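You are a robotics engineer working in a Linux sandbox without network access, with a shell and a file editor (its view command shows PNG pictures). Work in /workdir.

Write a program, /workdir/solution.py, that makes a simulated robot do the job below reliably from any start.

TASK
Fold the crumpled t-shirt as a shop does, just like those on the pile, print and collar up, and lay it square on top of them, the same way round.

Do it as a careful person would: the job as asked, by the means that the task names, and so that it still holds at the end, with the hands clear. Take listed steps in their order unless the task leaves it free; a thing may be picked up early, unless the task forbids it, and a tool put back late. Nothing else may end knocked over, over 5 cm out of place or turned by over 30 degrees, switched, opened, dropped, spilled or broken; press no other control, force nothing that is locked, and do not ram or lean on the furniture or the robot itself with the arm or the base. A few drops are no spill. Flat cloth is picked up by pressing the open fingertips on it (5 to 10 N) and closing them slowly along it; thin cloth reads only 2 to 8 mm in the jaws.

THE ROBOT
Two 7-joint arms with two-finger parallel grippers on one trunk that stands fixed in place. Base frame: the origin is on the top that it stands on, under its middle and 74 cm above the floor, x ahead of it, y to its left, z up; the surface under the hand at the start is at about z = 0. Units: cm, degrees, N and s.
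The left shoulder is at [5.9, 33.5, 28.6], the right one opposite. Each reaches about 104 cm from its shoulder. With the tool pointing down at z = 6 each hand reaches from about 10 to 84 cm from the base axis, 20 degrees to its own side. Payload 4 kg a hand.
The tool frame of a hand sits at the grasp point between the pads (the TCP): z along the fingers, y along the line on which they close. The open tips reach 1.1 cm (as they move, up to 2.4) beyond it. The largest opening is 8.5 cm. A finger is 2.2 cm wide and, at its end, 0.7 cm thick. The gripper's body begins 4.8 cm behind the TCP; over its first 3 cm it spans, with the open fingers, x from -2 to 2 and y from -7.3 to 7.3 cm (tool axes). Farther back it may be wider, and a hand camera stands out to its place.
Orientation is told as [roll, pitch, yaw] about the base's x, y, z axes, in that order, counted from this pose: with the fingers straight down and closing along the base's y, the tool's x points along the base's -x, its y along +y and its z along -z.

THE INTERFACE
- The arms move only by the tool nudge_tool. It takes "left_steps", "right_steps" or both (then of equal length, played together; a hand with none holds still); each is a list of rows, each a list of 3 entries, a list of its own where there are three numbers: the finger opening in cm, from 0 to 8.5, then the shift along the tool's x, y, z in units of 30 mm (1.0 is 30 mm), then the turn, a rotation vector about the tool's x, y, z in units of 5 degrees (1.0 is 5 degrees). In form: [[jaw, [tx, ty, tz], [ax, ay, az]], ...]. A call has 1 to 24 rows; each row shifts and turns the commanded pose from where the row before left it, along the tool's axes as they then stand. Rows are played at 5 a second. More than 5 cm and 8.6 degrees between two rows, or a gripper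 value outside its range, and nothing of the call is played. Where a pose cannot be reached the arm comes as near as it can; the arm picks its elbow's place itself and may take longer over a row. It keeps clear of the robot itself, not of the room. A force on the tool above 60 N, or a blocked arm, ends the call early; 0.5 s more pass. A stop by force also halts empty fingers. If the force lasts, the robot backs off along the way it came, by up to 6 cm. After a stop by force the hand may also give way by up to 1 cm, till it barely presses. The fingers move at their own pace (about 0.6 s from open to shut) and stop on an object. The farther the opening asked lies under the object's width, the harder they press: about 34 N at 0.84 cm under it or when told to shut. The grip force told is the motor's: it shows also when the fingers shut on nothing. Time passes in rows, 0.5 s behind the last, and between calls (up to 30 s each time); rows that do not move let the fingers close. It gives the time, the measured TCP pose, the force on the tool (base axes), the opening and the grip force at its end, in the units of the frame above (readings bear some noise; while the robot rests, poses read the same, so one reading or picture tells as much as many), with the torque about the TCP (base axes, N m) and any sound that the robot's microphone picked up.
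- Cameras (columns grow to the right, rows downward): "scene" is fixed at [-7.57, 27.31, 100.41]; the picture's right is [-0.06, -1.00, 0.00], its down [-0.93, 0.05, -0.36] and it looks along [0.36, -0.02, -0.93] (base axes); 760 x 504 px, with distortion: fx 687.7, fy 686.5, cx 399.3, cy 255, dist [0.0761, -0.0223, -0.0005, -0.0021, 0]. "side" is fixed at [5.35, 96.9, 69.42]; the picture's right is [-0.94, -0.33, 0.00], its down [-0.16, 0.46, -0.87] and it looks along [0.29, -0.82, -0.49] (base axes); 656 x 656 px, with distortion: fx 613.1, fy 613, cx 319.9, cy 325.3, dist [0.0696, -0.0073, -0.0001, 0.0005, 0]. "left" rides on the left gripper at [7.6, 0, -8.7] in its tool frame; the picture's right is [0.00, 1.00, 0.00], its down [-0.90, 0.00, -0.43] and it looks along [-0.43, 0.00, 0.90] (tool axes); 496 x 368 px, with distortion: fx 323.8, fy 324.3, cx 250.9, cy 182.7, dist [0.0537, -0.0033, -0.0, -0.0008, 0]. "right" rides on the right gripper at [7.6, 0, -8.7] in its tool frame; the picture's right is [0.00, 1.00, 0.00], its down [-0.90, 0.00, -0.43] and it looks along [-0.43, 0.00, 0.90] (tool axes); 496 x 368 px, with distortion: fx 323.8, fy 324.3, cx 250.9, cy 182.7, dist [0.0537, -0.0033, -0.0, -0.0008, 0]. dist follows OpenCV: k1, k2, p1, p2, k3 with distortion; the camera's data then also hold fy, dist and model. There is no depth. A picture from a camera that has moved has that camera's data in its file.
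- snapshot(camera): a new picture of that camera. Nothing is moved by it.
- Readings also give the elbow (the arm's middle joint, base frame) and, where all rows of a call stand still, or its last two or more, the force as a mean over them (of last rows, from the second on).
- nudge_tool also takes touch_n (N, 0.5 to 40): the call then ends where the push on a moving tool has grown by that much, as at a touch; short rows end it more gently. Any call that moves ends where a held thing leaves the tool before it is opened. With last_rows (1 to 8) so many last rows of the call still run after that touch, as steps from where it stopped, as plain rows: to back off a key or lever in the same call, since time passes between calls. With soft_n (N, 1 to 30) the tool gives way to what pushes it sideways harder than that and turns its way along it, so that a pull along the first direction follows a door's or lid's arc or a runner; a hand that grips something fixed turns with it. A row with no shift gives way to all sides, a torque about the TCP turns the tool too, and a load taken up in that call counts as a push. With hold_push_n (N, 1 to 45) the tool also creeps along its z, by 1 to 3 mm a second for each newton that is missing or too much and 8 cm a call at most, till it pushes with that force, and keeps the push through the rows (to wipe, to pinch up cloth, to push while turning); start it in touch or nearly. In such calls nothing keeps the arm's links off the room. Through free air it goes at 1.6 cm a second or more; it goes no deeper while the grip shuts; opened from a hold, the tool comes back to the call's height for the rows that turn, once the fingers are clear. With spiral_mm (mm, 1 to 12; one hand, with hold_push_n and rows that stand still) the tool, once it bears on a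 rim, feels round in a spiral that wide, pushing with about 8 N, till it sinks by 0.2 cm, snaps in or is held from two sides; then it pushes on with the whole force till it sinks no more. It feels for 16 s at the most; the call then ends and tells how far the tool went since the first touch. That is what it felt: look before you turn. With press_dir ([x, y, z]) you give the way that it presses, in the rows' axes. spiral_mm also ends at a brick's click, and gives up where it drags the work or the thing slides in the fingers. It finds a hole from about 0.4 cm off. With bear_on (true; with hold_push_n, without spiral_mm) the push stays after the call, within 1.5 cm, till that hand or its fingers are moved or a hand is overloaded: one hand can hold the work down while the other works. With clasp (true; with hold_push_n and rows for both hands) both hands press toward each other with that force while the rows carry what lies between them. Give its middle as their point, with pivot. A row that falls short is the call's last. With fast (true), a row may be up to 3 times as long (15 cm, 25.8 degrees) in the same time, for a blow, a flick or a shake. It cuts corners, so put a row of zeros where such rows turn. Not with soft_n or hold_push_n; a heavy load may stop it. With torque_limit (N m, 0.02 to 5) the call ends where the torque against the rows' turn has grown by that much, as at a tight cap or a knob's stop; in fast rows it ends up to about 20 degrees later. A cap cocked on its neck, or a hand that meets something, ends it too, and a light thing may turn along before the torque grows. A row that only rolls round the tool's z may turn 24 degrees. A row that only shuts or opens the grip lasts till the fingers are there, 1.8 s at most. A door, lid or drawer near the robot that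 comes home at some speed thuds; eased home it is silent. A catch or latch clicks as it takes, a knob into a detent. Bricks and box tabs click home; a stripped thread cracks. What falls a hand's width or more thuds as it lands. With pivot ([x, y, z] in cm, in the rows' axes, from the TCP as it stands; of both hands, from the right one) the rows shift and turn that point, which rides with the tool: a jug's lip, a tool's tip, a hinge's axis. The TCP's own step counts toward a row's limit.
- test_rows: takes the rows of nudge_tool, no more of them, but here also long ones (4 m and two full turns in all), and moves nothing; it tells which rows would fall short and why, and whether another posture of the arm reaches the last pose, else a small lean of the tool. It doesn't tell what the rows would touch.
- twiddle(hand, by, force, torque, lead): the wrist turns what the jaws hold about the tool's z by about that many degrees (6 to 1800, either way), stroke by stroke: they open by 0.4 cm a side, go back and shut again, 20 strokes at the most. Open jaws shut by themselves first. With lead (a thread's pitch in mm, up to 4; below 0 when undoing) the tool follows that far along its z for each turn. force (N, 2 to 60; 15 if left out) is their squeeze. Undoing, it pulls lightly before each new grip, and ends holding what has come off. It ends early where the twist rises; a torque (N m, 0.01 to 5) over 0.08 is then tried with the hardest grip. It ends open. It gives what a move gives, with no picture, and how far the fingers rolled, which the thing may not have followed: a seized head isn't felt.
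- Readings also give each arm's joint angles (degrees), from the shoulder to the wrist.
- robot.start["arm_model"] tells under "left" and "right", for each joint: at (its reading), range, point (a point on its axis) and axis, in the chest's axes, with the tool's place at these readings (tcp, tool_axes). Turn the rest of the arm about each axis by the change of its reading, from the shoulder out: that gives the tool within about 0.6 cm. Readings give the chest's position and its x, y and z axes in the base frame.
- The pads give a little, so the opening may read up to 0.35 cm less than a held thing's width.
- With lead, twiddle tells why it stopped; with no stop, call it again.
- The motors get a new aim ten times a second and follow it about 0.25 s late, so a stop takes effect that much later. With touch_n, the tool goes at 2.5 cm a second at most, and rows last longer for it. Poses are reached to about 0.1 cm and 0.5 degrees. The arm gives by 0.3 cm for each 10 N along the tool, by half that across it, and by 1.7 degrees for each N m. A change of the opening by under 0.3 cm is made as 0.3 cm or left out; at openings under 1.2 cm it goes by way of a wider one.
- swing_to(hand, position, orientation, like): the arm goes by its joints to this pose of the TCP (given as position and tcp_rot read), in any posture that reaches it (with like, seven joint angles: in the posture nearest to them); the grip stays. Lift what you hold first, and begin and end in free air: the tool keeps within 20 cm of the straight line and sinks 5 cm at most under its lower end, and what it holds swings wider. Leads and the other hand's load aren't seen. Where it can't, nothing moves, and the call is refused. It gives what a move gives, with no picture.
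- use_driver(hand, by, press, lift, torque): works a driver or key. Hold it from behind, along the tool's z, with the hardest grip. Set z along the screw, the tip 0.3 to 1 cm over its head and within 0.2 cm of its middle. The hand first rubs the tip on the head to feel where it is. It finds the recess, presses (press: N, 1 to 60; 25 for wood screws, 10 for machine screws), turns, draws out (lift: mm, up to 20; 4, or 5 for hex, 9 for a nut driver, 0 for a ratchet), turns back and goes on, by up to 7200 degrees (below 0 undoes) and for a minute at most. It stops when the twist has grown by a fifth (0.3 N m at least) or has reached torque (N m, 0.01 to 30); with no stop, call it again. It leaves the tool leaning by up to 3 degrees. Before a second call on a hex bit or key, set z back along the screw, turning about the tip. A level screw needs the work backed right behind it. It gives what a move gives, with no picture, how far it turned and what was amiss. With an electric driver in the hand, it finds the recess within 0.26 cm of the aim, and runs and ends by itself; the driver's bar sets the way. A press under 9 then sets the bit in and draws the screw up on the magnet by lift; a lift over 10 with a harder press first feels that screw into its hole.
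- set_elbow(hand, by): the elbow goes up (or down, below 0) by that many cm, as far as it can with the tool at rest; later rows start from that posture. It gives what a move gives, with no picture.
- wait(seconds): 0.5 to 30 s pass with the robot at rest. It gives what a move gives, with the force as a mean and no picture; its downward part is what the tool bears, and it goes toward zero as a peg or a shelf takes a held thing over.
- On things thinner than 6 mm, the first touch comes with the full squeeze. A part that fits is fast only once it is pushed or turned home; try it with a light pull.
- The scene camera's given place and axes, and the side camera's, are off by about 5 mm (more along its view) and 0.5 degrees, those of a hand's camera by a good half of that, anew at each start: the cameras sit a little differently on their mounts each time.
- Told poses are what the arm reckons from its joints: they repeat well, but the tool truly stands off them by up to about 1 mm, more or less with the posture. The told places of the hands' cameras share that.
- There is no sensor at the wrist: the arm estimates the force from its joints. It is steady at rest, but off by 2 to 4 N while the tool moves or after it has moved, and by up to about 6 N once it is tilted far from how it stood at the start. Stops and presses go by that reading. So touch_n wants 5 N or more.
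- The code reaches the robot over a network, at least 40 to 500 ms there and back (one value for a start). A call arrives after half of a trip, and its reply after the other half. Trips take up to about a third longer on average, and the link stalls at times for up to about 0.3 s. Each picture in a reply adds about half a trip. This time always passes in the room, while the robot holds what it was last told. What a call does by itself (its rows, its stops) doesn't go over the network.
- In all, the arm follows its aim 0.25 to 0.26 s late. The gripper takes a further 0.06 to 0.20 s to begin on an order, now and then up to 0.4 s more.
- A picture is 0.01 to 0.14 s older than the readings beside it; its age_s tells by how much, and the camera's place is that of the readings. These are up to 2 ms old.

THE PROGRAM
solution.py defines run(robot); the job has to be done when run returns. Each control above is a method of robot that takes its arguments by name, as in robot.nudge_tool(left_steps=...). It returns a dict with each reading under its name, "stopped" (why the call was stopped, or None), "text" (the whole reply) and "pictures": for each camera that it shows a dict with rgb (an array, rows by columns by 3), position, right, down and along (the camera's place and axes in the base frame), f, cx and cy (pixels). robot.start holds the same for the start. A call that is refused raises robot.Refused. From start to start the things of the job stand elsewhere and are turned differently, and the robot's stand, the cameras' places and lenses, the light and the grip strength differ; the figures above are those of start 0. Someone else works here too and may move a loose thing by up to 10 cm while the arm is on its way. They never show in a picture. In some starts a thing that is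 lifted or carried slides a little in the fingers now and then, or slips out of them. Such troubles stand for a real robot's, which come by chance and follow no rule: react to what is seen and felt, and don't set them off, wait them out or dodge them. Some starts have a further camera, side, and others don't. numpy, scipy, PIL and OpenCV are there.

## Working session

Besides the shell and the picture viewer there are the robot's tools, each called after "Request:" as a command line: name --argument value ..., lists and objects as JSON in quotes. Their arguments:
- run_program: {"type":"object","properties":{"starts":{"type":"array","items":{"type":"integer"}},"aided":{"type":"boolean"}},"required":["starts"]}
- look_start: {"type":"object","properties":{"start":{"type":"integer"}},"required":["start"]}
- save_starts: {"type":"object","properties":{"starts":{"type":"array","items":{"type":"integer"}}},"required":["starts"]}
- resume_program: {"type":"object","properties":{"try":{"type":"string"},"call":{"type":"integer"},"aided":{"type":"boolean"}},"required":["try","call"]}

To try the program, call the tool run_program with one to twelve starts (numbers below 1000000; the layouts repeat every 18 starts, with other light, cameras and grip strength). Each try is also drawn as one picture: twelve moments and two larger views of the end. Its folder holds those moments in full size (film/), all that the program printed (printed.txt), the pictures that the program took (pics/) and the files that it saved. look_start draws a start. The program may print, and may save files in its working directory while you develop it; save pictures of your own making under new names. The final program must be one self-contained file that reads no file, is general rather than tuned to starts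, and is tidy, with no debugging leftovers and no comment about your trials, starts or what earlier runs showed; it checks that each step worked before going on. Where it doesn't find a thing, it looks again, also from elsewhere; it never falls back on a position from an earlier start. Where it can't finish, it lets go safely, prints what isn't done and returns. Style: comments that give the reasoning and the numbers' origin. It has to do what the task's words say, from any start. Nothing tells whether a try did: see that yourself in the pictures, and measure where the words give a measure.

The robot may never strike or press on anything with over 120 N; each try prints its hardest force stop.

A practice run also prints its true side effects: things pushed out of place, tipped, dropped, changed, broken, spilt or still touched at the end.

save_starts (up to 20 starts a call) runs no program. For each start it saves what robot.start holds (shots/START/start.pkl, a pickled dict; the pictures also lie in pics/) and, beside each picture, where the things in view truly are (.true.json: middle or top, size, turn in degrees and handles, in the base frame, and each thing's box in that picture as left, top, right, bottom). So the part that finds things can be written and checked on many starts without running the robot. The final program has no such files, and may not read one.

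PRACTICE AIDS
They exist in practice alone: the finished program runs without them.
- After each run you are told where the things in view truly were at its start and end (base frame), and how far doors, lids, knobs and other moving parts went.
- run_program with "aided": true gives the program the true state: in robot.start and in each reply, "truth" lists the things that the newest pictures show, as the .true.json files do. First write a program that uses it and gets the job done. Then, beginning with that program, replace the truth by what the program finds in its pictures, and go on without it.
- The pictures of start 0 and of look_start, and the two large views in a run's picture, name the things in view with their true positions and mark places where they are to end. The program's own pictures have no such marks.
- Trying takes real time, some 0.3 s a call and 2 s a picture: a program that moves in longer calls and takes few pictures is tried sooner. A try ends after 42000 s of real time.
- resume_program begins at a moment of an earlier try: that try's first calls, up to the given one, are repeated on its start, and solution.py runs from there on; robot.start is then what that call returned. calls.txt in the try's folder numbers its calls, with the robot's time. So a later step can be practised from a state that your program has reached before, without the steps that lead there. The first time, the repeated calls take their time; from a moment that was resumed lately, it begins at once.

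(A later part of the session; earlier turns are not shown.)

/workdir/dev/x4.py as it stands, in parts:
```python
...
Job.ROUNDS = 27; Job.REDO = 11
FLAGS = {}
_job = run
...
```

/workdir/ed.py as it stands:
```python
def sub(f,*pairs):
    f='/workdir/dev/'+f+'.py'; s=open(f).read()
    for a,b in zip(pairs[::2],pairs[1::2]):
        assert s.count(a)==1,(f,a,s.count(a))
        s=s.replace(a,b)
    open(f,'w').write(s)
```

```bash
cd /workdir && cat dev/g_cloth.py
```

```text
# ---------------------------------------------------------------- handling cloth

CLOSE_ROWS = [1, 1, 1, .75, .5, .25, 0]  # three rows for the press to build up, then the slow closing


def pinch(arms, carry, opening):
    """Brings the hands to the start of their tracks and pinches the cloth there; True if all hold some."""
    arms.travel(carry.approach)
    arms.jaw.update({h: opening for h in carry.hands})
    # Aimed just over the cloth; the press itself finds it.
    arms.must_play({h: [(p + 3 * UP, R), (p, R)] for h, [(p, R)] in carry.paths(0, 1).items()})
    arms.work_jaws({h: [opening * part for part in CLOSE_ROWS] for h in carry.hands}, hold_push_n=7)
    weak = [h for h in holding(arms, carry.hands) if arms.state[h + '_finger_force'] < 12]
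    if weak:
        arms.work_jaws({h: [0.35, 0] for h in weak})
    return holding(arms, carry.hands) == carry.hands


def holding(arms, hands):
    """Empty jaws read 0; the thinnest pinch of this cloth reads 1.5 mm."""
    return [h for h in hands if arms.gap(h) > 0.09]


def let_go(arms, hands, away=(0, 0), opening=2.4):
    """Opens a little, so that the fingers do not shove the cloth, and draws them up and away."""
    arms.work_jaws({h: [opening] for h in hands})
    paths = {}
    for h in hands:
        p, R = arms.pose(h)
        back = -2 * R[:, 2] + at(away, 0)
        paths[h] = [(p + back, R), (p + back + max(4, APPROACH + TIP - 2 - p[2]) * UP, R)]
    arms.play(paths)


def carry_out(arms, carry, toward, opening):
    """Pinches, follows the tracks and lets go; True if the cloth was held all the way."""
    held = pinch(arms, carry, opening)
    if held:
        arms.must_play(carry.paths(1), stride=3)
        held = holding(arms, carry.hands) == carry.hands
    let_go(arms, carry.hands, held * heading(toward))
    return held


def set_down(arms, hand):
    """After a slip: the hand that still holds the shirt lowers it alone, well inside the table."""
    arms.settle(hand)
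    room, tip, (yaw, lean) = arms.room, arms.tip(hand), arms.stance(hand)
    places = Chart(tip[:2], 40, 0.25).cells().reshape(-1, 2)
    cost = np.maximum(16 - np.min(room.elbow_room(places), 0), 0) + np.linalg.norm(places - tip[:2], axis=1) / 12
    for place in places[np.argsort(cost + room.ease.low(hand, places))[:40:4]]:
        over = at(place, max(tip[2], 20))
        tips = np.vstack([np.linspace(tip, over, 4), np.linspace(over, at(place, 5), 5)[1:]])
        carry = Carry(room, [Track(hand, Way(tips), np.full(len(tips), yaw), lean)], held=True)
        if carry.slack > 0 and arms.find_ways(carry.rest, making_way=False) is not None:
            arms.travel(carry.rest)
            arms.play(carry.paths(1))
            break
    let_go(arms, [hand])


def unwind(arms, hand):
    """Raises an arm whose elbow has drifted far, and brings that back; few ways lead on from such a posture."""
    if arms.drift(hand) > 15:
        p, R = arms.pose(hand)
        arms.play({hand: [(at(p, max(p[2], 24)), R)]})
        arms.settle(hand)


def free_hands(arms):
    """After a mishap: puts down what is held and lifts the hands off the table.
    Returns the points where to look for the shirt, if a hand had shut on it."""
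    shut = [h for h in HANDS if arms.jaw[h] == 0]
    aloft = [h for h in holding(arms, shut) if arms.tip(h)[2] > 7][:1]
    others = [h for h in HANDS if h not in aloft and (h in shut or arms.tip(h)[2] < APPROACH - 2)]
    if others:
        let_go(arms, others)
    for hand in HANDS:
        if hand not in aloft:
            unwind(arms, hand)
    for hand in aloft:
        set_down(arms, hand)
    return patch(np.mean([arms.tip(h)[:2] for h in aloft or shut], 0), 24) if shut else None


class Ease:
    """Maps of how far a hand must lean to work at a place: on the table, and at the height of a hanging shirt."""

    def __init__(self, room):
        self.chart, self.maps = Chart((10, 0), 96, 0.25), {}
        cells = self.chart.cells()
        near = room.elbow_room(cells)[1] > -16
        for hand, z in itertools.product(HANDS, (1, 42)):
            xy = cells[near]
            out, cost = unit(xy - SHOULDER[hand][:2]), np.full(len(xy), 20.)
            for lean, side in itertools.product((0, -15, 15, -30, 30, -45, 45), (60, 180, 300)):
                R = leaned(bearing(out.T) + side, out * lean)
                room_left = slack(room, hand, joints_for(hand, np.c_[xy, np.full(len(xy), z)], R))
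                cost = np.minimum(cost, (lean / (25 if z < 9 else 45)) ** 2 + np.maximum(2 - room_left, 0) ** 2)
            self.maps[hand, z] = np.full(near.shape, 20.)
            self.maps[hand, z][near] = cost

    def low(self, hand, xy):
        return self.chart.read(self.maps[hand, 1], np.atleast_2d(xy))

    def high(self, hand, xy):
        return self.chart.read(self.maps[hand, 42], np.atleast_2d(xy))

    def both(self, left, right):
        """For the two hands at once; the left had better be on the left."""
        crossed = abs(wrap(bearing(np.atleast_2d(right - left).T) + 90))
        return self.low('left', left) + self.low('right', right) + (np.maximum(crossed - 70, 0) / 40) ** 2

    def pair(self, first, second):
        return np.minimum(self.both(first, second), self.both(second, first))


def sweeps_a_foot(first, second):
    """Whether cloth that hangs between these two rows of points would meet one of the robot's feet."""
    curtain = np.linspace(first, second, 9)[..., None, :2]
    return (np.linalg.norm(curtain - FEET[:, :2], axis=-1) < FEET[:, 2]).any()


class Lay:
    """Lifting the shirt by one or two points till it hangs, and laying it out by drawing it over the table.
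    The lay's own frame has its origin where the hands end, and y toward where they go.

    points, closings: where the jaws pinch, and along which bearings they close.
    out: the bearing from the cloth to the held edge. Drawn that way, the shirt keeps its face up.
    span: the hands' distance with the edge taut. If it may be longer by some `reserve`, it is felt by force.
    shape: the outline, in the lay's frame, that the cloth will have; its last `spare` cm need no room.
    lean: how far the hands had best lean ahead at the end, to let the pinched pleat lie down."""
    TOP = 8  # index of the point at which the shirt hangs and is stretched
    DRAG = 5  # how far the far end is drawn over the table, which pulls out its folds

    def __init__(self, points, closings, out, span, shape, flips=(False, True), reserve=0, splay=None,
                 lean=0, play=30, spare=0):
        self.points, self.closings, self.out, self.span = np.array(points), closings, out, span
        self.flips, self.reserve, self.splay, self.lean, self.play = flips, reserve, splay, lean, play
        self.shape = np.minimum(shape, (99, 2))
        self.depth, self.two = -self.shape[:, 1].min(), len(points) == 2
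        needed, chart = np.maximum(self.shape, (-99, spare - self.depth)), Chart(self.shape.mean(0), 40, 0.2)
        self.cover = np.vstack([chart.cells()[chart.fill(needed)], needed])
        self.run = self.depth + self.DRAG - spare / 2

    def ways(self, end, toward, flip):
        n, turn = heading(toward), wrap(toward - self.out - 180 * flip)
        middle, edge = self.points.mean(0), self.points[-1] - self.points[0]
        apart = np.linalg.norm(edge)
        height, top = self.depth + 3, end - n * self.run
        over = middle - heading(self.out) * self.depth / 3 + 0.15 * (top - middle)
        loose = np.clip(apart, 20, max(20, 0.8 * self.span)) if self.reserve else (min(apart, self.span) - 1) * self.two
        # Columns: the middle of the held edge, its height, the hands' distance, the part of the turn made.
        keys = np.array([[*middle, 0.5, apart, 0], [*(0.85 * middle + 0.15 * over), 7, 0.7 * apart + 0.3 * loose, 0],
                         [*over, 0.85 * height, loose, 0.15], [*top, height, loose, 1], [*top, height, self.span, 1],
                         [*end, 1.5, self.span, 1]])
        steps = np.array([0, 1, 4, 7, self.TOP, 14])
        index = np.arange(steps[-1] + 1)
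        rows = np.array([np.interp(index, steps, column) for column in keys.T]).T
        along = heading(bearing(edge) + turn * rows[:, 4]).T * rows[:, 3:4] / 2
        wish = np.interp(index, (self.TOP + 1, 13), (0, self.lean))[:, None] * n
        ways = []
        for sign, closing in zip((-1, 1), self.closings):
            turns = turn * rows[:, 4]
            if self.splay:  # a crumpled corner is untwisted till it points out of the cloth
                into = bearing(-n * heading(self.splay)[0] - sign * unit(along[-1]) * heading(self.splay)[1])
                turns = turns + wrap(into - closing - turn) * np.minimum(index / 5, 1)
            ways.append(Way(np.c_[rows[:, :2] + sign * along, rows[:, 2]], turns, closing, self.play, wish,
                            pause=self.TOP - 1))
        return ways

    def placements(self, room, merit):
        """(cost, end, toward, flip, hands), those with the most room and the least turning first."""
        ends = np.array([(x, y) for x in range(-60, 91, 3) for y in range(-90, 91, 3)], float)
        ends = ends[np.min(room.elbow_room(ends), 0) > 1]
        ease, options, line = room.ease, [], bearing(self.points[-1] - self.points[0])
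        far = self.cover[:, 1].min()
        landing = self.cover[self.cover[:, 1] < far + 8] - (0, self.DRAG)
        for toward in room.angle + np.arange(0, 360, 15):
            n, axes = heading(toward), turn2(toward - 90)
            blocked, edge = room.elbow_room(ends[:, None] + self.cover @ axes.T)
            start = room.elbow_room(ends[:, None] + landing @ axes.T)[0]
            cost = 7 * (np.maximum(3 - blocked, 0) ** 2).mean(1) + 2 * (np.maximum(6 - edge, 0) ** 2).mean(1) ** 0.8 \
                + 0.2 * (np.maximum(1 - start, 0) ** 2).mean(1) + (merit(ends, toward) if merit else 0)
            # None of the robot's feet may stand where the held edge sweeps.
            outside = abs((FEET[:, :2] - (ends - n * self.run / 2)[:, None]) @ axes) - (self.span / 2, self.run / 2)
            cost[(np.linalg.norm(np.maximum(outside, 0), axis=-1) < FEET[:, 2]).any(1)] = np.inf
            for flip, hands in itertools.product(self.flips, itertools.permutations(HANDS, len(self.points))):
                turn = wrap(toward - self.out - 180 * flip)
                total, half = cost + (turn / 150) ** 2, heading(line + turn) * self.span / 2
                for hand, sign, point in zip(hands, (-1, 1), self.points):
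                    total = total + ease.low(hand, ends + sign * half) + ease.low(hand, point) \
                        + ease.high(hand, ends + sign * half - n * self.run)
                if self.two:  # the left hand had better stay on the left all through the turn
                    crossed = abs(wrap(line + np.linspace(0, turn, 5) + (90 if hands[0] == 'left' else -90)))
                    total = total + ((np.maximum(crossed - 70, 0) / 40) ** 2)[[0, -1]].sum() + 20 * (crossed.max() > 150)
                options += [(total[i], ends[i], toward, flip, hands) for i in np.argsort(total)[:40] if total[i] < 99]
        return sorted(options, key=lambda o: o[0])

    def plan(self, arms, merit=None, check=None):
        """`merit` adds what comes next to the cost of the placements; `check` does so thoroughly for the few
        that are tried. True if one was found."""
        room, best, tried, checked = arms.room, None, [], 0
        for cost, end, toward, flip, hands in self.placements(room, merit):
            if any((flip, hands) == o[2:] and np.linalg.norm(end - o[0]) + abs(wrap(toward - o[1])) / 3 < 8 for o in tried):
                continue
            if len(tried) >= 60 or checked >= 10 or (best and (cost + 2 > best[0] or checked >= 6)):
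                break
            ways = self.ways(end, toward, flip)
            if sweeps_a_foot(ways[0].tips[3:], ways[-1].tips[3:]):
                continue
            tried.append((end, toward, flip, hands))
            carry = plan_carry(room, ways, [hands], tries=2)
            if carry and arms.find_ways(carry.approach) is not None:
                cost += carry.strain / 3 + (check(end, toward) if check else 0)
                checked += 1
                if cost < (best[0] if best else np.inf):
                    best = cost, carry, end, toward, flip
        if best:
            self.cost, self.carry, self.end, self.toward, self.flip = best
        return best is not None

    def perform(self, arms):
        """True if the shirt was held all the way. Leaves in `expected` the points where to look for it,
        and in `ends` those where the hands let go of it."""
        carry, hands, self.ends = self.carry, self.carry.hands, None
        self.expected = self.covered(self.points.mean(0), self.out)
        if not pinch(arms, carry, 3.5):
            let_go(arms, hands)
            return False
        for stage in (self.lift, self.stretch, self.draw):
            stage(arms)
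            if holding(arms, hands) != hands:
                self.expected = free_hands(arms)
                return False
        self.ends = [arms.tip(hand)[:2] for hand in hands]
        let_go(arms, hands, heading(self.toward))
        self.expected = self.covered(np.mean(self.ends, 0), self.toward)
        return True

    def covered(self, end, toward):
        middle = self.cover.mean(0)
        xy = end + (middle + 1.12 * (np.vstack([self.cover, self.shape]) - middle)) @ turn2(toward - 90).T
        return np.c_[xy, np.zeros(len(xy))]

    def lift(self, arms):
        arms.must_play(self.carry.paths(1, self.TOP), stride=4.4)
        for hand in self.carry.hands if holding(arms, self.carry.hands) == self.carry.hands else ():
            arms.settle(hand)

    def stretch(self, arms):
        """Apart till the edge is taut; the stop comes 0.25 s late, and that much is given back."""
        tracks, paths = self.carry.tracks, self.carry.paths(self.TOP, self.TOP + 1)
        if not self.reserve:
            self.descent = self.carry.paths(self.TOP)
            return
        along = unit(tracks[1].tips[self.TOP] - tracks[0].tips[self.TOP])
        for (hand, path), sign in zip(paths.items(), SIDES):
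            p, R = path[0]
            farther = p + sign * along * self.reserve / 2
            path.append((farther if slack(arms.room, hand, inverse(hand, farther, R)) > -0.5 else p, R))
        arms.play(paths, stride=1.5, touch_n=5)
        taut = np.linalg.norm(np.subtract(*map(arms.tip, paths))) - (2 if arms.state['stopped'] else 0)
        note('span %.1f' % taut, 'planned', self.span)  #DBG
        if holding(arms, list(paths)) == list(paths):
            self.descent = self.way_down(arms, along, taut).paths(1)

    def way_down(self, arms, along, taut):
        """The way down planned anew, for the span that was felt. It may end a little aside or short."""
        ramp, best = np.linspace(0, 1, len(self.carry.tracks[0].tips) - self.TOP + 1), None
        ahead = at(heading(self.toward), 0)
        for less, shift, twist in itertools.product((0, 4), (0 * along, 4 * along, -4 * along, -4 * ahead), (0, 25, -25)):
            tracks = []
            for t, sign in zip(self.carry.tracks, SIDES):
                tips = np.vstack([arms.tip(t.hand), t.tips[self.TOP:] + sign * along * (taut - less - self.span) / 2])
                yaw, lean = arms.stance(t.hand)
                yaws = np.r_[yaw, t.yaws[self.TOP:]] + sign * twist * np.minimum(3 * ramp, 1)
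                tracks.append(Track(t.hand, Way(tips + ramp[:, None] * shift, wish=t.wish[self.TOP - 1:]), yaws, lean))
            if not sweeps_a_foot(tracks[0].tips[2:], tracks[1].tips[2:]):
                best = max(filter(None, (best, Carry(arms.room, tracks, held=True))), key=lambda c: c.slack)
                if best.slack > 0:
                    break
        note('  down', less, shift.round(), twist, best and round(best.slack, 1))  #DBG
        if best is None or best.slack < -0.5:
            raise Trouble('no room to lay the shirt down')
        return best

    def draw(self, arms):
        # Slowly where it lies neatly already, so that it does not swing.
        arms.must_play(self.descent, stride=3.2 if self.two and not self.reserve else 4.4)


def edge_ways(points, out, rows, play=0):
    """Ways for two points of a taut edge. The rows tell x, y and z of its middle and the bearing that it faces;
    the hands lean ahead by 22 degrees at the end, to let the pinched pleat lie down."""
    rows, half = np.array(rows), (points[1] - points[0]) / 2
    index, turns = np.arange(len(rows)), rows[:, 3] - out
    halves = np.array([turn2(t) @ (half + 0.2 * unit(half) * (i > 0)) for i, t in enumerate(turns)])
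    wish = np.interp(index, index[[-5, -2]], (0, 22))[:, None] * heading(rows[:, 3]).T
    return [Way(np.c_[rows[:, :2] + sign * halves, rows[:, 2]], turns, out, play, wish) for sign in SIDES]


def straight(start, out, profile):
    return [[*(start + ahead * heading(out)), z, out] for ahead, z in profile]


# Folding a flap under, as (outward, up) from the fold line. Lifted inward, the flap is drawn in; brought down
# outward, the body rolls over it. The cloth takes no crease, so earlier folds spring open wherever they hang free:
# the hands go only so high that the far part of the shirt still rests on the table.
SIDE_TUCK = [(0, .5), (-1.5, 3), (-5, 7), (-8.5, 11), (-12, 15), (-9, 12), (-6.3, 9.2), (-3, 6), (-.3, 3.5), (.7, 2), (.7, 1.2)]
HEM_TUCK = [(0, .7), (-1.5, 3.5), (-6, 9), (-11, 14.5), (-5, 14.5), (0, 10), (3, 5), (4.5, 2.5), (4.5, 1.8)]


class Tuck:
    """Folding under what lies beyond two points of the shirt."""

    def __init__(self, frame, grips, profile):
        self.points, self.profile = frame.world(grips), profile
        self.out = facing(self.points, frame.world(DISC))

    def plan(self, room, tries=3):
        rows = straight(self.points.mean(0), self.out, self.profile)
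        self.carry = plan_carry(room, edge_ways(self.points, self.out, rows, play=15), tries=tries)
        return self.carry is not None
```

```bash
cd /workdir && python3 - <<'E'
from ed import sub
sub('g_packet', "[(3, 5), (2.4, 2.8), (2.4, 1.4)], 8", "[(3, 5), (2.4, 3.2), (2.4, 2.2)], 8")
E
sed -i "s/^FLAGS = {}/FLAGS = {3: 'redo', 2: 'redo', 11: 'redo'}/" dev/x4.py && ./build.sh dev/x4.py && grep -n "^FLAGS" solution.py && cat dev/harness.py && (OMP_NUM_THREADS=1 timeout 500 python3 dry.py 3 2>&1 | tail -15)
```

```text
2047:FLAGS = {3: 'redo', 2: 'redo', 11: 'redo'}


# ======== development harness (not part of the final program)
import time as _time, pickle as _pickle, traceback as _tb, sys as _sys, builtins as _bi
_log = open('log.txt', 'w'); _t0 = _time.time(); _count = [0]
def print(*a):
    _log.write(' '.join(map(str, a)) + '\n'); _log.flush()
class _Spy:
    def __init__(s, r): s._r = r; s.start = r.start; s.Refused = r.Refused; s.truth = r.start.get('truth')
    def __getattr__(s, name):
        def call(**kw):
            _count[0] += 1
            try: l = getattr(s._r, name)(**kw)
            except s.Refused as e:
                _count[0] -= 1; print('   REFUSED', name, str(e)[:300]); raise
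            if l.get('truth'): s.truth = l['truth']
            opts = {k: (len(v) if k.endswith('steps') else np.round(v).tolist() if k == 'like' else v) for k, v in kw.items() if k not in ('position', 'orientation')}
            print(f"   #{_count[0]} {name} {opts} t={l.get('t')} real={_time.time()-_t0:.0f} {l.get('stopped') or ''}")
            if 't' in l:
                for x in l['text'].splitlines():
                    if not x.startswith(('t:', 'left_', 'right_', 'chest')) and 'allow a turn' not in x: print('      !!', x)
                for h in HANDS:
                    if h + '_steps' in kw or kw.get('hand') == h:
                        print('       ', h, l[h + '_position'], l[h + '_tcp_rot'], 'F', l[h + '_force'], 'gap', l[h + '_finger_gap'], l[h + '_finger_force'], 'q', np.round(l[h + '_joint angles']).astype(int).tolist())
                for t in l.get('truth') or []:
                    if 'neck' in t and name == 'nudge_tool': print('        truth', t['own_corners'], t['neck'], t['lies_open'], t['top_z'])
            return l
        return call
_picture = Arms.picture
def _saving_picture(self, name):
    cam = _picture(self, name)
    _pickle.dump(dict(cam, rgb=cam['rgb'].clip(0, 255).astype(np.uint8), hidden=np.packbits(cam['hidden']), truth=self.robot.truth, name=name), open('cam%03d.pkl' % _count[0], 'wb'))
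    return cam
Arms.picture = _saving_picture
_run = run
def run(robot):
    try: _run(_Spy(robot))
    except Exception:
        print(_tb.format_exc()); _bi.print(_tb.format_exc()[-400:])
LAY pair cost 0.0 [48. 30.] 0 flip True ['left', 'right'] strain 0.0 slack 2.6
span 32.7 planned 40
  down 0 [-0. -0.  0.] 0 2.4
LAY flank cost 3.4 [45.  3.] 315 flip False ['right', 'left'] strain 2.8 slack 0.8
span 26.0 planned 30
  down 0 [0. 0. 0.] 0 1.3
LAY fold cost 1.9 [51.  3.] 345 flip False ['right', 'left'] strain 1.3 slack 1.0
TIGHT 2 3 [20.3  0.1  5.2] [array([57., 20., 13.]), array([ 48., -15.,  13.])] 2.4
TUCK ['right', 'left'] strain 1.3 slack 1.3
TUCK ['left', 'right'] strain 2.6 slack 0.2
SLIDE right 13 [  0.   0. 106.] 13 [[42.0, -1.0, -104.0], [48.0, -10.0, -52.0], [51.0, -15.0, -4.0], [52.0, -23.0, 32.0]]
CLIMB ['left', 'right'] strain 7.8 slack 0.6 [[[-2.0, 8.0], [18.0, 27.0]], [[12.0, -11.0], [0.0, -9.0]]]
FORCED instead of None
CLIMB ['left', 'right'] strain 7.6 slack 0.7 [[[-2.0, 8.0], [18.0, 27.0]], [[12.0, -11.0], [0.0, -9.0]]]
== 3 18 s
```

Request:
run_program --starts '[54,56,57,58,60,62,63,64,65,66,68,69]' --aided true

```text
start 54: the program ran to its end; ended at 426 s after 135 calls; force stops 0; side effects: none; picture: runs/027_start54/film.png
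truly, at the start (base frame, cm): teal t-shirt middle [16.8, 13.5, 2.6], its own corners (two of the hem, then the upper outer ends) [[18.7, 13.1, 0.1], [14.5, 18.3, 0.1], [11.8, 21.6, 0.5], [24.4, 7.2, 0.1]], the middle of its top edge [15.2, 24.9, 0.1], 24% lying open; folded teal t-shirt middle [20.2, -14.3, 5.2], turned -108.0 degrees; folded teal t-shirt middle [19.9, -14.6, 3.1], turned -107.0 degrees; folded teal t-shirt middle [20.3, -15.1, 1.0], turned -109.0 degrees
truly, at the end (base frame, cm): teal t-shirt middle [19.3, -14.7, 7.6], its own corners (two of the hem, then the upper outer ends) [[29.8, -7.7, 7.0], [25.6, -21.7, 6.6], [21.3, -21.7, 7.5], [21.6, -19.0, 6.7]], the middle of its top edge [30.0, -18.8, 6.3], 29% lying open; folded teal t-shirt middle [19.2, -14.6, 5.2], turned -108.0 degrees; folded teal t-shirt middle [20.1, -14.6, 3.1], turned -107.0 degrees; folded teal t-shirt middle [20.3, -15.1, 1.0], turned -109.0 degrees

start 56: the program ran to its end; ended at 1240 s after 378 calls; force stops 0; side effects: none; picture: runs/027_start56/film.png
truly, at the start (base frame, cm): teal t-shirt middle [21.7, -20.6, 2.6], its own corners (two of the hem, then the upper outer ends) [[23.5, -21.2, 0.1], [19.8, -15.6, 0.1], [17.5, -12.1, 0.5], [28.6, -27.6, 0.1]], the middle of its top edge [21.1, -9.1, 0.1], 24% lying open; folded teal t-shirt middle [15.6, -53.4, 5.2], turned -93.0 degrees; folded teal t-shirt middle [15.5, -53.6, 3.1], turned -92.0 degrees; folded teal t-shirt middle [16.0, -54.4, 1.0], turned -94.0 degrees
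truly, at the end (base frame, cm): teal t-shirt middle [13.9, -53.0, 7.5], its own corners (two of the hem, then the upper outer ends) [[21.7, -46.5, 6.7], [21.1, -56.1, 6.6], [19.6, -53.8, 6.8], [18.0, -52.4, 7.8]], the middle of its top edge [26.2, -54.6, 5.9], 30% lying open; folded teal t-shirt middle [14.3, -52.9, 5.2], turned -93.0 degrees; folded teal t-shirt middle [15.0, -53.3, 3.1], turned -91.0 degrees; folded teal t-shirt middle [15.6, -54.1, 1.0], turned -94.0 degrees

start 57: the program ran to its end; ended at 1019 s after 330 calls; force stops 0; side effects: none; picture: runs/027_start57/film.png
truly, at the start (base frame, cm): teal t-shirt middle [22.8, -1.2, 2.6], its own corners (two of the hem, then the upper outer ends) [[24.7, -1.6, 0.1], [20.6, 3.6, 0.1], [17.9, 6.9, 0.5], [30.3, -7.6, 0.1]], the middle of its top edge [21.3, 10.2, 0.1], 24% lying open; folded teal t-shirt middle [28.6, -36.4, 5.2], turned -56.0 degrees; folded teal t-shirt middle [28.4, -36.9, 3.1], turned -55.0 degrees; folded teal t-shirt middle [29.2, -37.0, 1.0], turned -57.0 degrees
truly, at the end (base frame, cm): teal t-shirt middle [26.5, -37.2, 7.3], its own corners (two of the hem, then the upper outer ends) [[29.0, -27.9, 6.9], [37.4, -40.5, 6.6], [35.4, -37.1, 6.5], [30.1, -35.3, 7.5]], the middle of its top edge [36.5, -29.5, 5.6], 34% lying open; folded teal t-shirt middle [27.2, -37.3, 5.2], turned -55.0 degrees; folded teal t-shirt middle [28.3, -36.9, 3.1], turned -55.0 degrees; folded teal t-shirt middle [29.2, -37.0, 1.0], turned -57.0 degrees

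start 58: the program ran to its end; ended at 372 s after 119 calls; force stops 0; side effects: none; picture: runs/027_start58/film.png
truly, at the start (base frame, cm): teal t-shirt middle [16.1, -12.0, 2.6], its own corners (two of the hem, then the upper outer ends) [[17.7, -12.9, 0.1], [15.2, -6.7, 0.1], [13.5, -2.9, 0.5], [21.6, -20.2, 0.1]], the middle of its top edge [17.7, -0.6, 0.1], 24% lying open; folded teal t-shirt middle [17.6, -52.3, 5.2], turned -105.0 degrees; folded teal t-shirt middle [17.4, -52.7, 3.1], turned -104.0 degrees; folded teal t-shirt middle [17.8, -53.2, 1.0], turned -107.0 degrees
truly, at the end (base frame, cm): teal t-shirt middle [15.4, -51.1, 7.4], its own corners (two of the hem, then the upper outer ends) [[24.4, -47.4, 7.2], [23.1, -58.3, 6.4], [19.9, -51.6, 8.0], [19.8, -52.4, 7.1]], the middle of its top edge [26.5, -55.1, 6.4], 30% lying open; folded teal t-shirt middle [17.6, -52.3, 5.2], turned -105.0 degrees; folded teal t-shirt middle [17.4, -52.7, 3.1], turned -104.0 degrees; folded teal t-shirt middle [17.8, -53.2, 1.0], turned -107.0 degrees

start 60: the program ran to its end; ended at 353 s after 119 calls; force stops 0; side effects: none; picture: runs/027_start60/film.png
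truly, at the start (base frame, cm): teal t-shirt middle [20.4, -7.0, 2.6], its own corners (two of the hem, then the upper outer ends) [[21.8, -8.2, 0.1], [20.7, -1.6, 0.1], [20.0, 2.5, 0.5], [23.8, -16.2, 0.1]], the middle of its top edge [24.5, 3.8, 0.1], 24% lying open; folded teal t-shirt middle [27.6, -33.4, 5.2], turned -70.0 degrees; folded teal t-shirt middle [27.5, -33.6, 3.1], turned -69.0 degrees; folded teal t-shirt middle [28.3, -33.7, 1.0], turned -72.0 degrees
truly, at the end (base frame, cm): teal t-shirt middle [25.3, -33.5, 7.4], its own corners (two of the hem, then the upper outer ends) [[31.5, -25.6, 6.7], [33.1, -34.8, 7.2], [29.1, -28.7, 6.7], [30.0, -33.9, 7.3]], the middle of its top edge [36.4, -28.5, 6.4], 30% lying open; folded teal t-shirt middle [27.6, -33.4, 5.2], turned -70.0 degrees; folded teal t-shirt middle [27.5, -33.6, 3.1], turned -69.0 degrees; folded teal t-shirt middle [28.3, -33.7, 1.0], turned -72.0 degrees

start 62: the program ran to its end; ended at 823 s after 277 calls; force stops 0; side effects: none; picture: runs/027_start62/film.png
truly, at the start (base frame, cm): teal t-shirt middle [20.0, -15.1, 2.6], its own corners (two of the hem, then the upper outer ends) [[21.9, -14.6, 0.1], [15.8, -11.8, 0.1], [12.0, -10.1, 0.5], [29.6, -17.3, 0.1]], the middle of its top edge [13.5, -5.6, 0.1], 24% lying open; folded teal t-shirt middle [40.9, -27.6, 5.2], turned -15.0 degrees; folded teal t-shirt middle [41.1, -28.1, 3.1], turned -14.0 degrees; folded teal t-shirt middle [41.9, -27.7, 1.0], turned -17.0 degrees
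truly, at the end (base frame, cm): teal t-shirt middle [40.9, -29.2, 7.3], its own corners (two of the hem, then the upper outer ends) [[38.9, -21.7, 7.1], [48.3, -24.1, 6.9], [43.0, -24.0, 7.6], [44.1, -24.2, 6.8]], the middle of its top edge [44.7, -16.8, 6.4], 32% lying open; folded teal t-shirt middle [41.5, -26.7, 5.2], turned -16.0 degrees; folded teal t-shirt middle [41.4, -27.7, 3.1], turned -14.0 degrees; folded teal t-shirt middle [42.0, -27.7, 1.0], turned -16.0 degrees

start 63: the program ran to its end; ended at 384 s after 119 calls; force stops 0; side effects: none; picture: runs/027_start63/film.png
truly, at the start (base frame, cm): teal t-shirt middle [20.5, -14.9, 2.6], its own corners (two of the hem, then the upper outer ends) [[22.4, -15.3, 0.1], [18.2, -10.1, 0.1], [15.5, -6.8, 0.5], [28.1, -21.2, 0.1]], the middle of its top edge [18.9, -3.5, 0.1], 24% lying open; folded teal t-shirt middle [27.3, -41.9, 5.2], turned -76.0 degrees; folded teal t-shirt middle [27.2, -41.6, 3.1], turned -75.0 degrees; folded teal t-shirt middle [28.0, -41.8, 1.0], turned -78.0 degrees
truly, at the end (base frame, cm): teal t-shirt middle [25.6, -41.8, 7.4], its own corners (two of the hem, then the upper outer ends) [[30.8, -34.2, 6.9], [34.7, -43.7, 7.0], [30.6, -40.8, 7.9], [29.7, -35.6, 7.1]], the middle of its top edge [37.4, -39.8, 6.4], 30% lying open; folded teal t-shirt middle [27.3, -41.9, 5.2], turned -76.0 degrees; folded teal t-shirt middle [27.2, -41.6, 3.1], turned -75.0 degrees; folded teal t-shirt middle [28.0, -41.8, 1.0], turned -78.0 degrees

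start 64: the program ran to its end; ended at 456 s after 133 calls; force stops 0; side effects: none; picture: runs/027_start64/film.png
truly, at the start (base frame, cm): teal t-shirt middle [18.5, -18.8, 2.6], its own corners (two of the hem, then the upper outer ends) [[20.4, -18.8, 0.1], [15.2, -14.6, 0.1], [11.8, -12.0, 0.5], [27.3, -23.3, 0.1]], the middle of its top edge [14.4, -8.1, 0.1], 24% lying open; folded teal t-shirt middle [36.2, -43.2, 5.2], turned -26.0 degrees; folded teal t-shirt middle [36.2, -43.3, 3.1], turned -25.0 degrees; folded teal t-shirt middle [36.9, -42.8, 1.0], turned -28.0 degrees
truly, at the end (base frame, cm): teal t-shirt middle [35.9, -43.4, 7.4], its own corners (two of the hem, then the upper outer ends) [[34.8, -33.3, 7.1], [43.9, -37.3, 6.8], [40.9, -40.9, 8.2], [38.6, -40.6, 8.1]], the middle of its top edge [39.2, -32.8, 6.4], 29% lying open; folded teal t-shirt middle [36.2, -43.2, 5.2], turned -26.0 degrees; folded teal t-shirt middle [36.2, -43.3, 3.1], turned -25.0 degrees; folded teal t-shirt middle [36.9, -42.8, 1.0], turned -28.0 degrees

start 65: the program ran to its end; ended at 1216 s after 393 calls; force stops 0; side effects: none; picture: runs/027_start65/film.png
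truly, at the start (base frame, cm): teal t-shirt middle [22.5, -19.8, 2.6], its own corners (two of the hem, then the upper outer ends) [[23.8, -18.5, 0.1], [17.2, -19.3, 0.1], [13.0, -20.0, 0.5], [31.8, -16.6, 0.1]], the middle of its top edge [11.9, -15.4, 0.1], 24% lying open; folded teal t-shirt middle [51.9, -43.3, 5.2], turned -22.0 degrees; folded teal t-shirt middle [52.1, -43.7, 3.1], turned -21.0 degrees; folded teal t-shirt middle [52.7, -43.1, 1.0], turned -24.0 degrees
truly, at the end (base frame, cm): teal t-shirt middle [36.1, -10.0, 0.6], its own corners (two of the hem, then the upper outer ends) [[37.1, -35.4, 0.2], [51.5, -26.1, 0.4], [29.3, -0.6, 0.6], [12.2, -11.4, 0.4]], the middle of its top edge [28.8, 8.5, 0.2], 75% lying open; folded teal t-shirt middle [51.6, -43.6, 5.2], turned -23.0 degrees; folded teal t-shirt middle [52.1, -43.7, 3.1], turned -21.0 degrees; folded teal t-shirt middle [52.7, -43.2, 1.0], turned -24.0 degrees

start 66: the program ran to its end; ended at 325 s after 110 calls; force stops 0; side effects: none; picture: runs/027_start66/film.png
truly, at the start (base frame, cm): teal t-shirt middle [23.5, -4.0, 2.6], its own corners (two of the hem, then the upper outer ends) [[25.4, -4.4, 0.1], [21.2, 0.8, 0.1], [18.6, 4.1, 0.5], [31.1, -10.4, 0.1]], the middle of its top edge [21.9, 7.4, 0.1], 24% lying open; folded teal t-shirt middle [26.2, -38.7, 5.2], turned -81.0 degrees; folded teal t-shirt middle [26.2, -38.2, 3.1], turned -80.0 degrees; folded teal t-shirt middle [26.9, -38.7, 1.0], turned -83.0 degrees
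truly, at the end (base frame, cm): teal t-shirt middle [24.3, -38.9, 7.5], its own corners (two of the hem, then the upper outer ends) [[31.7, -29.5, 7.1], [32.9, -40.6, 7.2], [29.8, -42.0, 7.1], [26.1, -38.8, 6.7]], the middle of its top edge [35.8, -38.3, 6.4], 29% lying open; folded teal t-shirt middle [25.8, -38.6, 5.2], turned -82.0 degrees; folded teal t-shirt middle [26.2, -38.2, 3.1], turned -80.0 degrees; folded teal t-shirt middle [26.9, -38.7, 1.0], turned -83.0 degrees

start 68: the program ran to its end; ended at 1654 s after 526 calls; force stops 0; side effects: none; picture: runs/027_start68/film.png
truly, at the start (base frame, cm): teal t-shirt middle [11.9, 15.0, 2.6], its own corners (two of the hem, then the upper outer ends) [[10.0, 15.4, 0.1], [14.2, 10.2, 0.1], [16.8, 6.9, 0.5], [4.3, 21.4, 0.1]], the middle of its top edge [13.5, 3.6, 0.1], 24% lying open
truly, at the end (base frame, cm): teal t-shirt middle [16.1, 1.5, 1.6], its own corners (two of the hem, then the upper outer ends) [[18.9, 3.1, 0.1], [10.9, -0.3, 0.2], [18.2, -3.8, 0.1], [12.9, -3.8, 0.5]], the middle of its top edge [15.8, -11.4, 0.2], 30% lying open; folded teal t-shirt middle [0.9, 52.1, 5.2], turned 74.0 degrees; folded teal t-shirt middle [1.2, 52.5, 3.1], turned 75.0 degrees; folded teal t-shirt middle [0.8, 53.0, 1.0], turned 72.0 degrees

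start 69: the program ran to its end; ended at 499 s after 174 calls; force stops 0; side effects: none; picture: runs/027_start69/film.png
truly, at the start (base frame, cm): teal t-shirt middle [22.7, -21.2, 2.6], its own corners (two of the hem, then the upper outer ends) [[24.6, -21.5, 0.1], [20.1, -16.6, 0.1], [17.2, -13.5, 0.5], [30.7, -27.0, 0.1]], the middle of its top edge [20.3, -10.0, 0.1], 24% lying open; folded teal t-shirt middle [15.6, -59.5, 5.2], turned -108.0 degrees; folded teal t-shirt middle [15.3, -59.7, 3.1], turned -107.0 degrees; folded teal t-shirt middle [15.7, -60.2, 1.0], turned -110.0 degrees
truly, at the end (base frame, cm): teal t-shirt middle [14.7, -58.3, 7.5], its own corners (two of the hem, then the upper outer ends) [[25.1, -54.0, 6.9], [19.1, -66.6, 6.8], [20.4, -61.3, 6.8], [19.3, -59.7, 7.7]], the middle of its top edge [26.0, -61.7, 6.4], 30% lying open; folded teal t-shirt middle [16.2, -59.8, 5.2], turned -109.0 degrees; folded teal t-shirt middle [15.5, -59.7, 3.1], turned -108.0 degrees; folded teal t-shirt middle [15.7, -60.2, 1.0], turned -110.0 degrees
```

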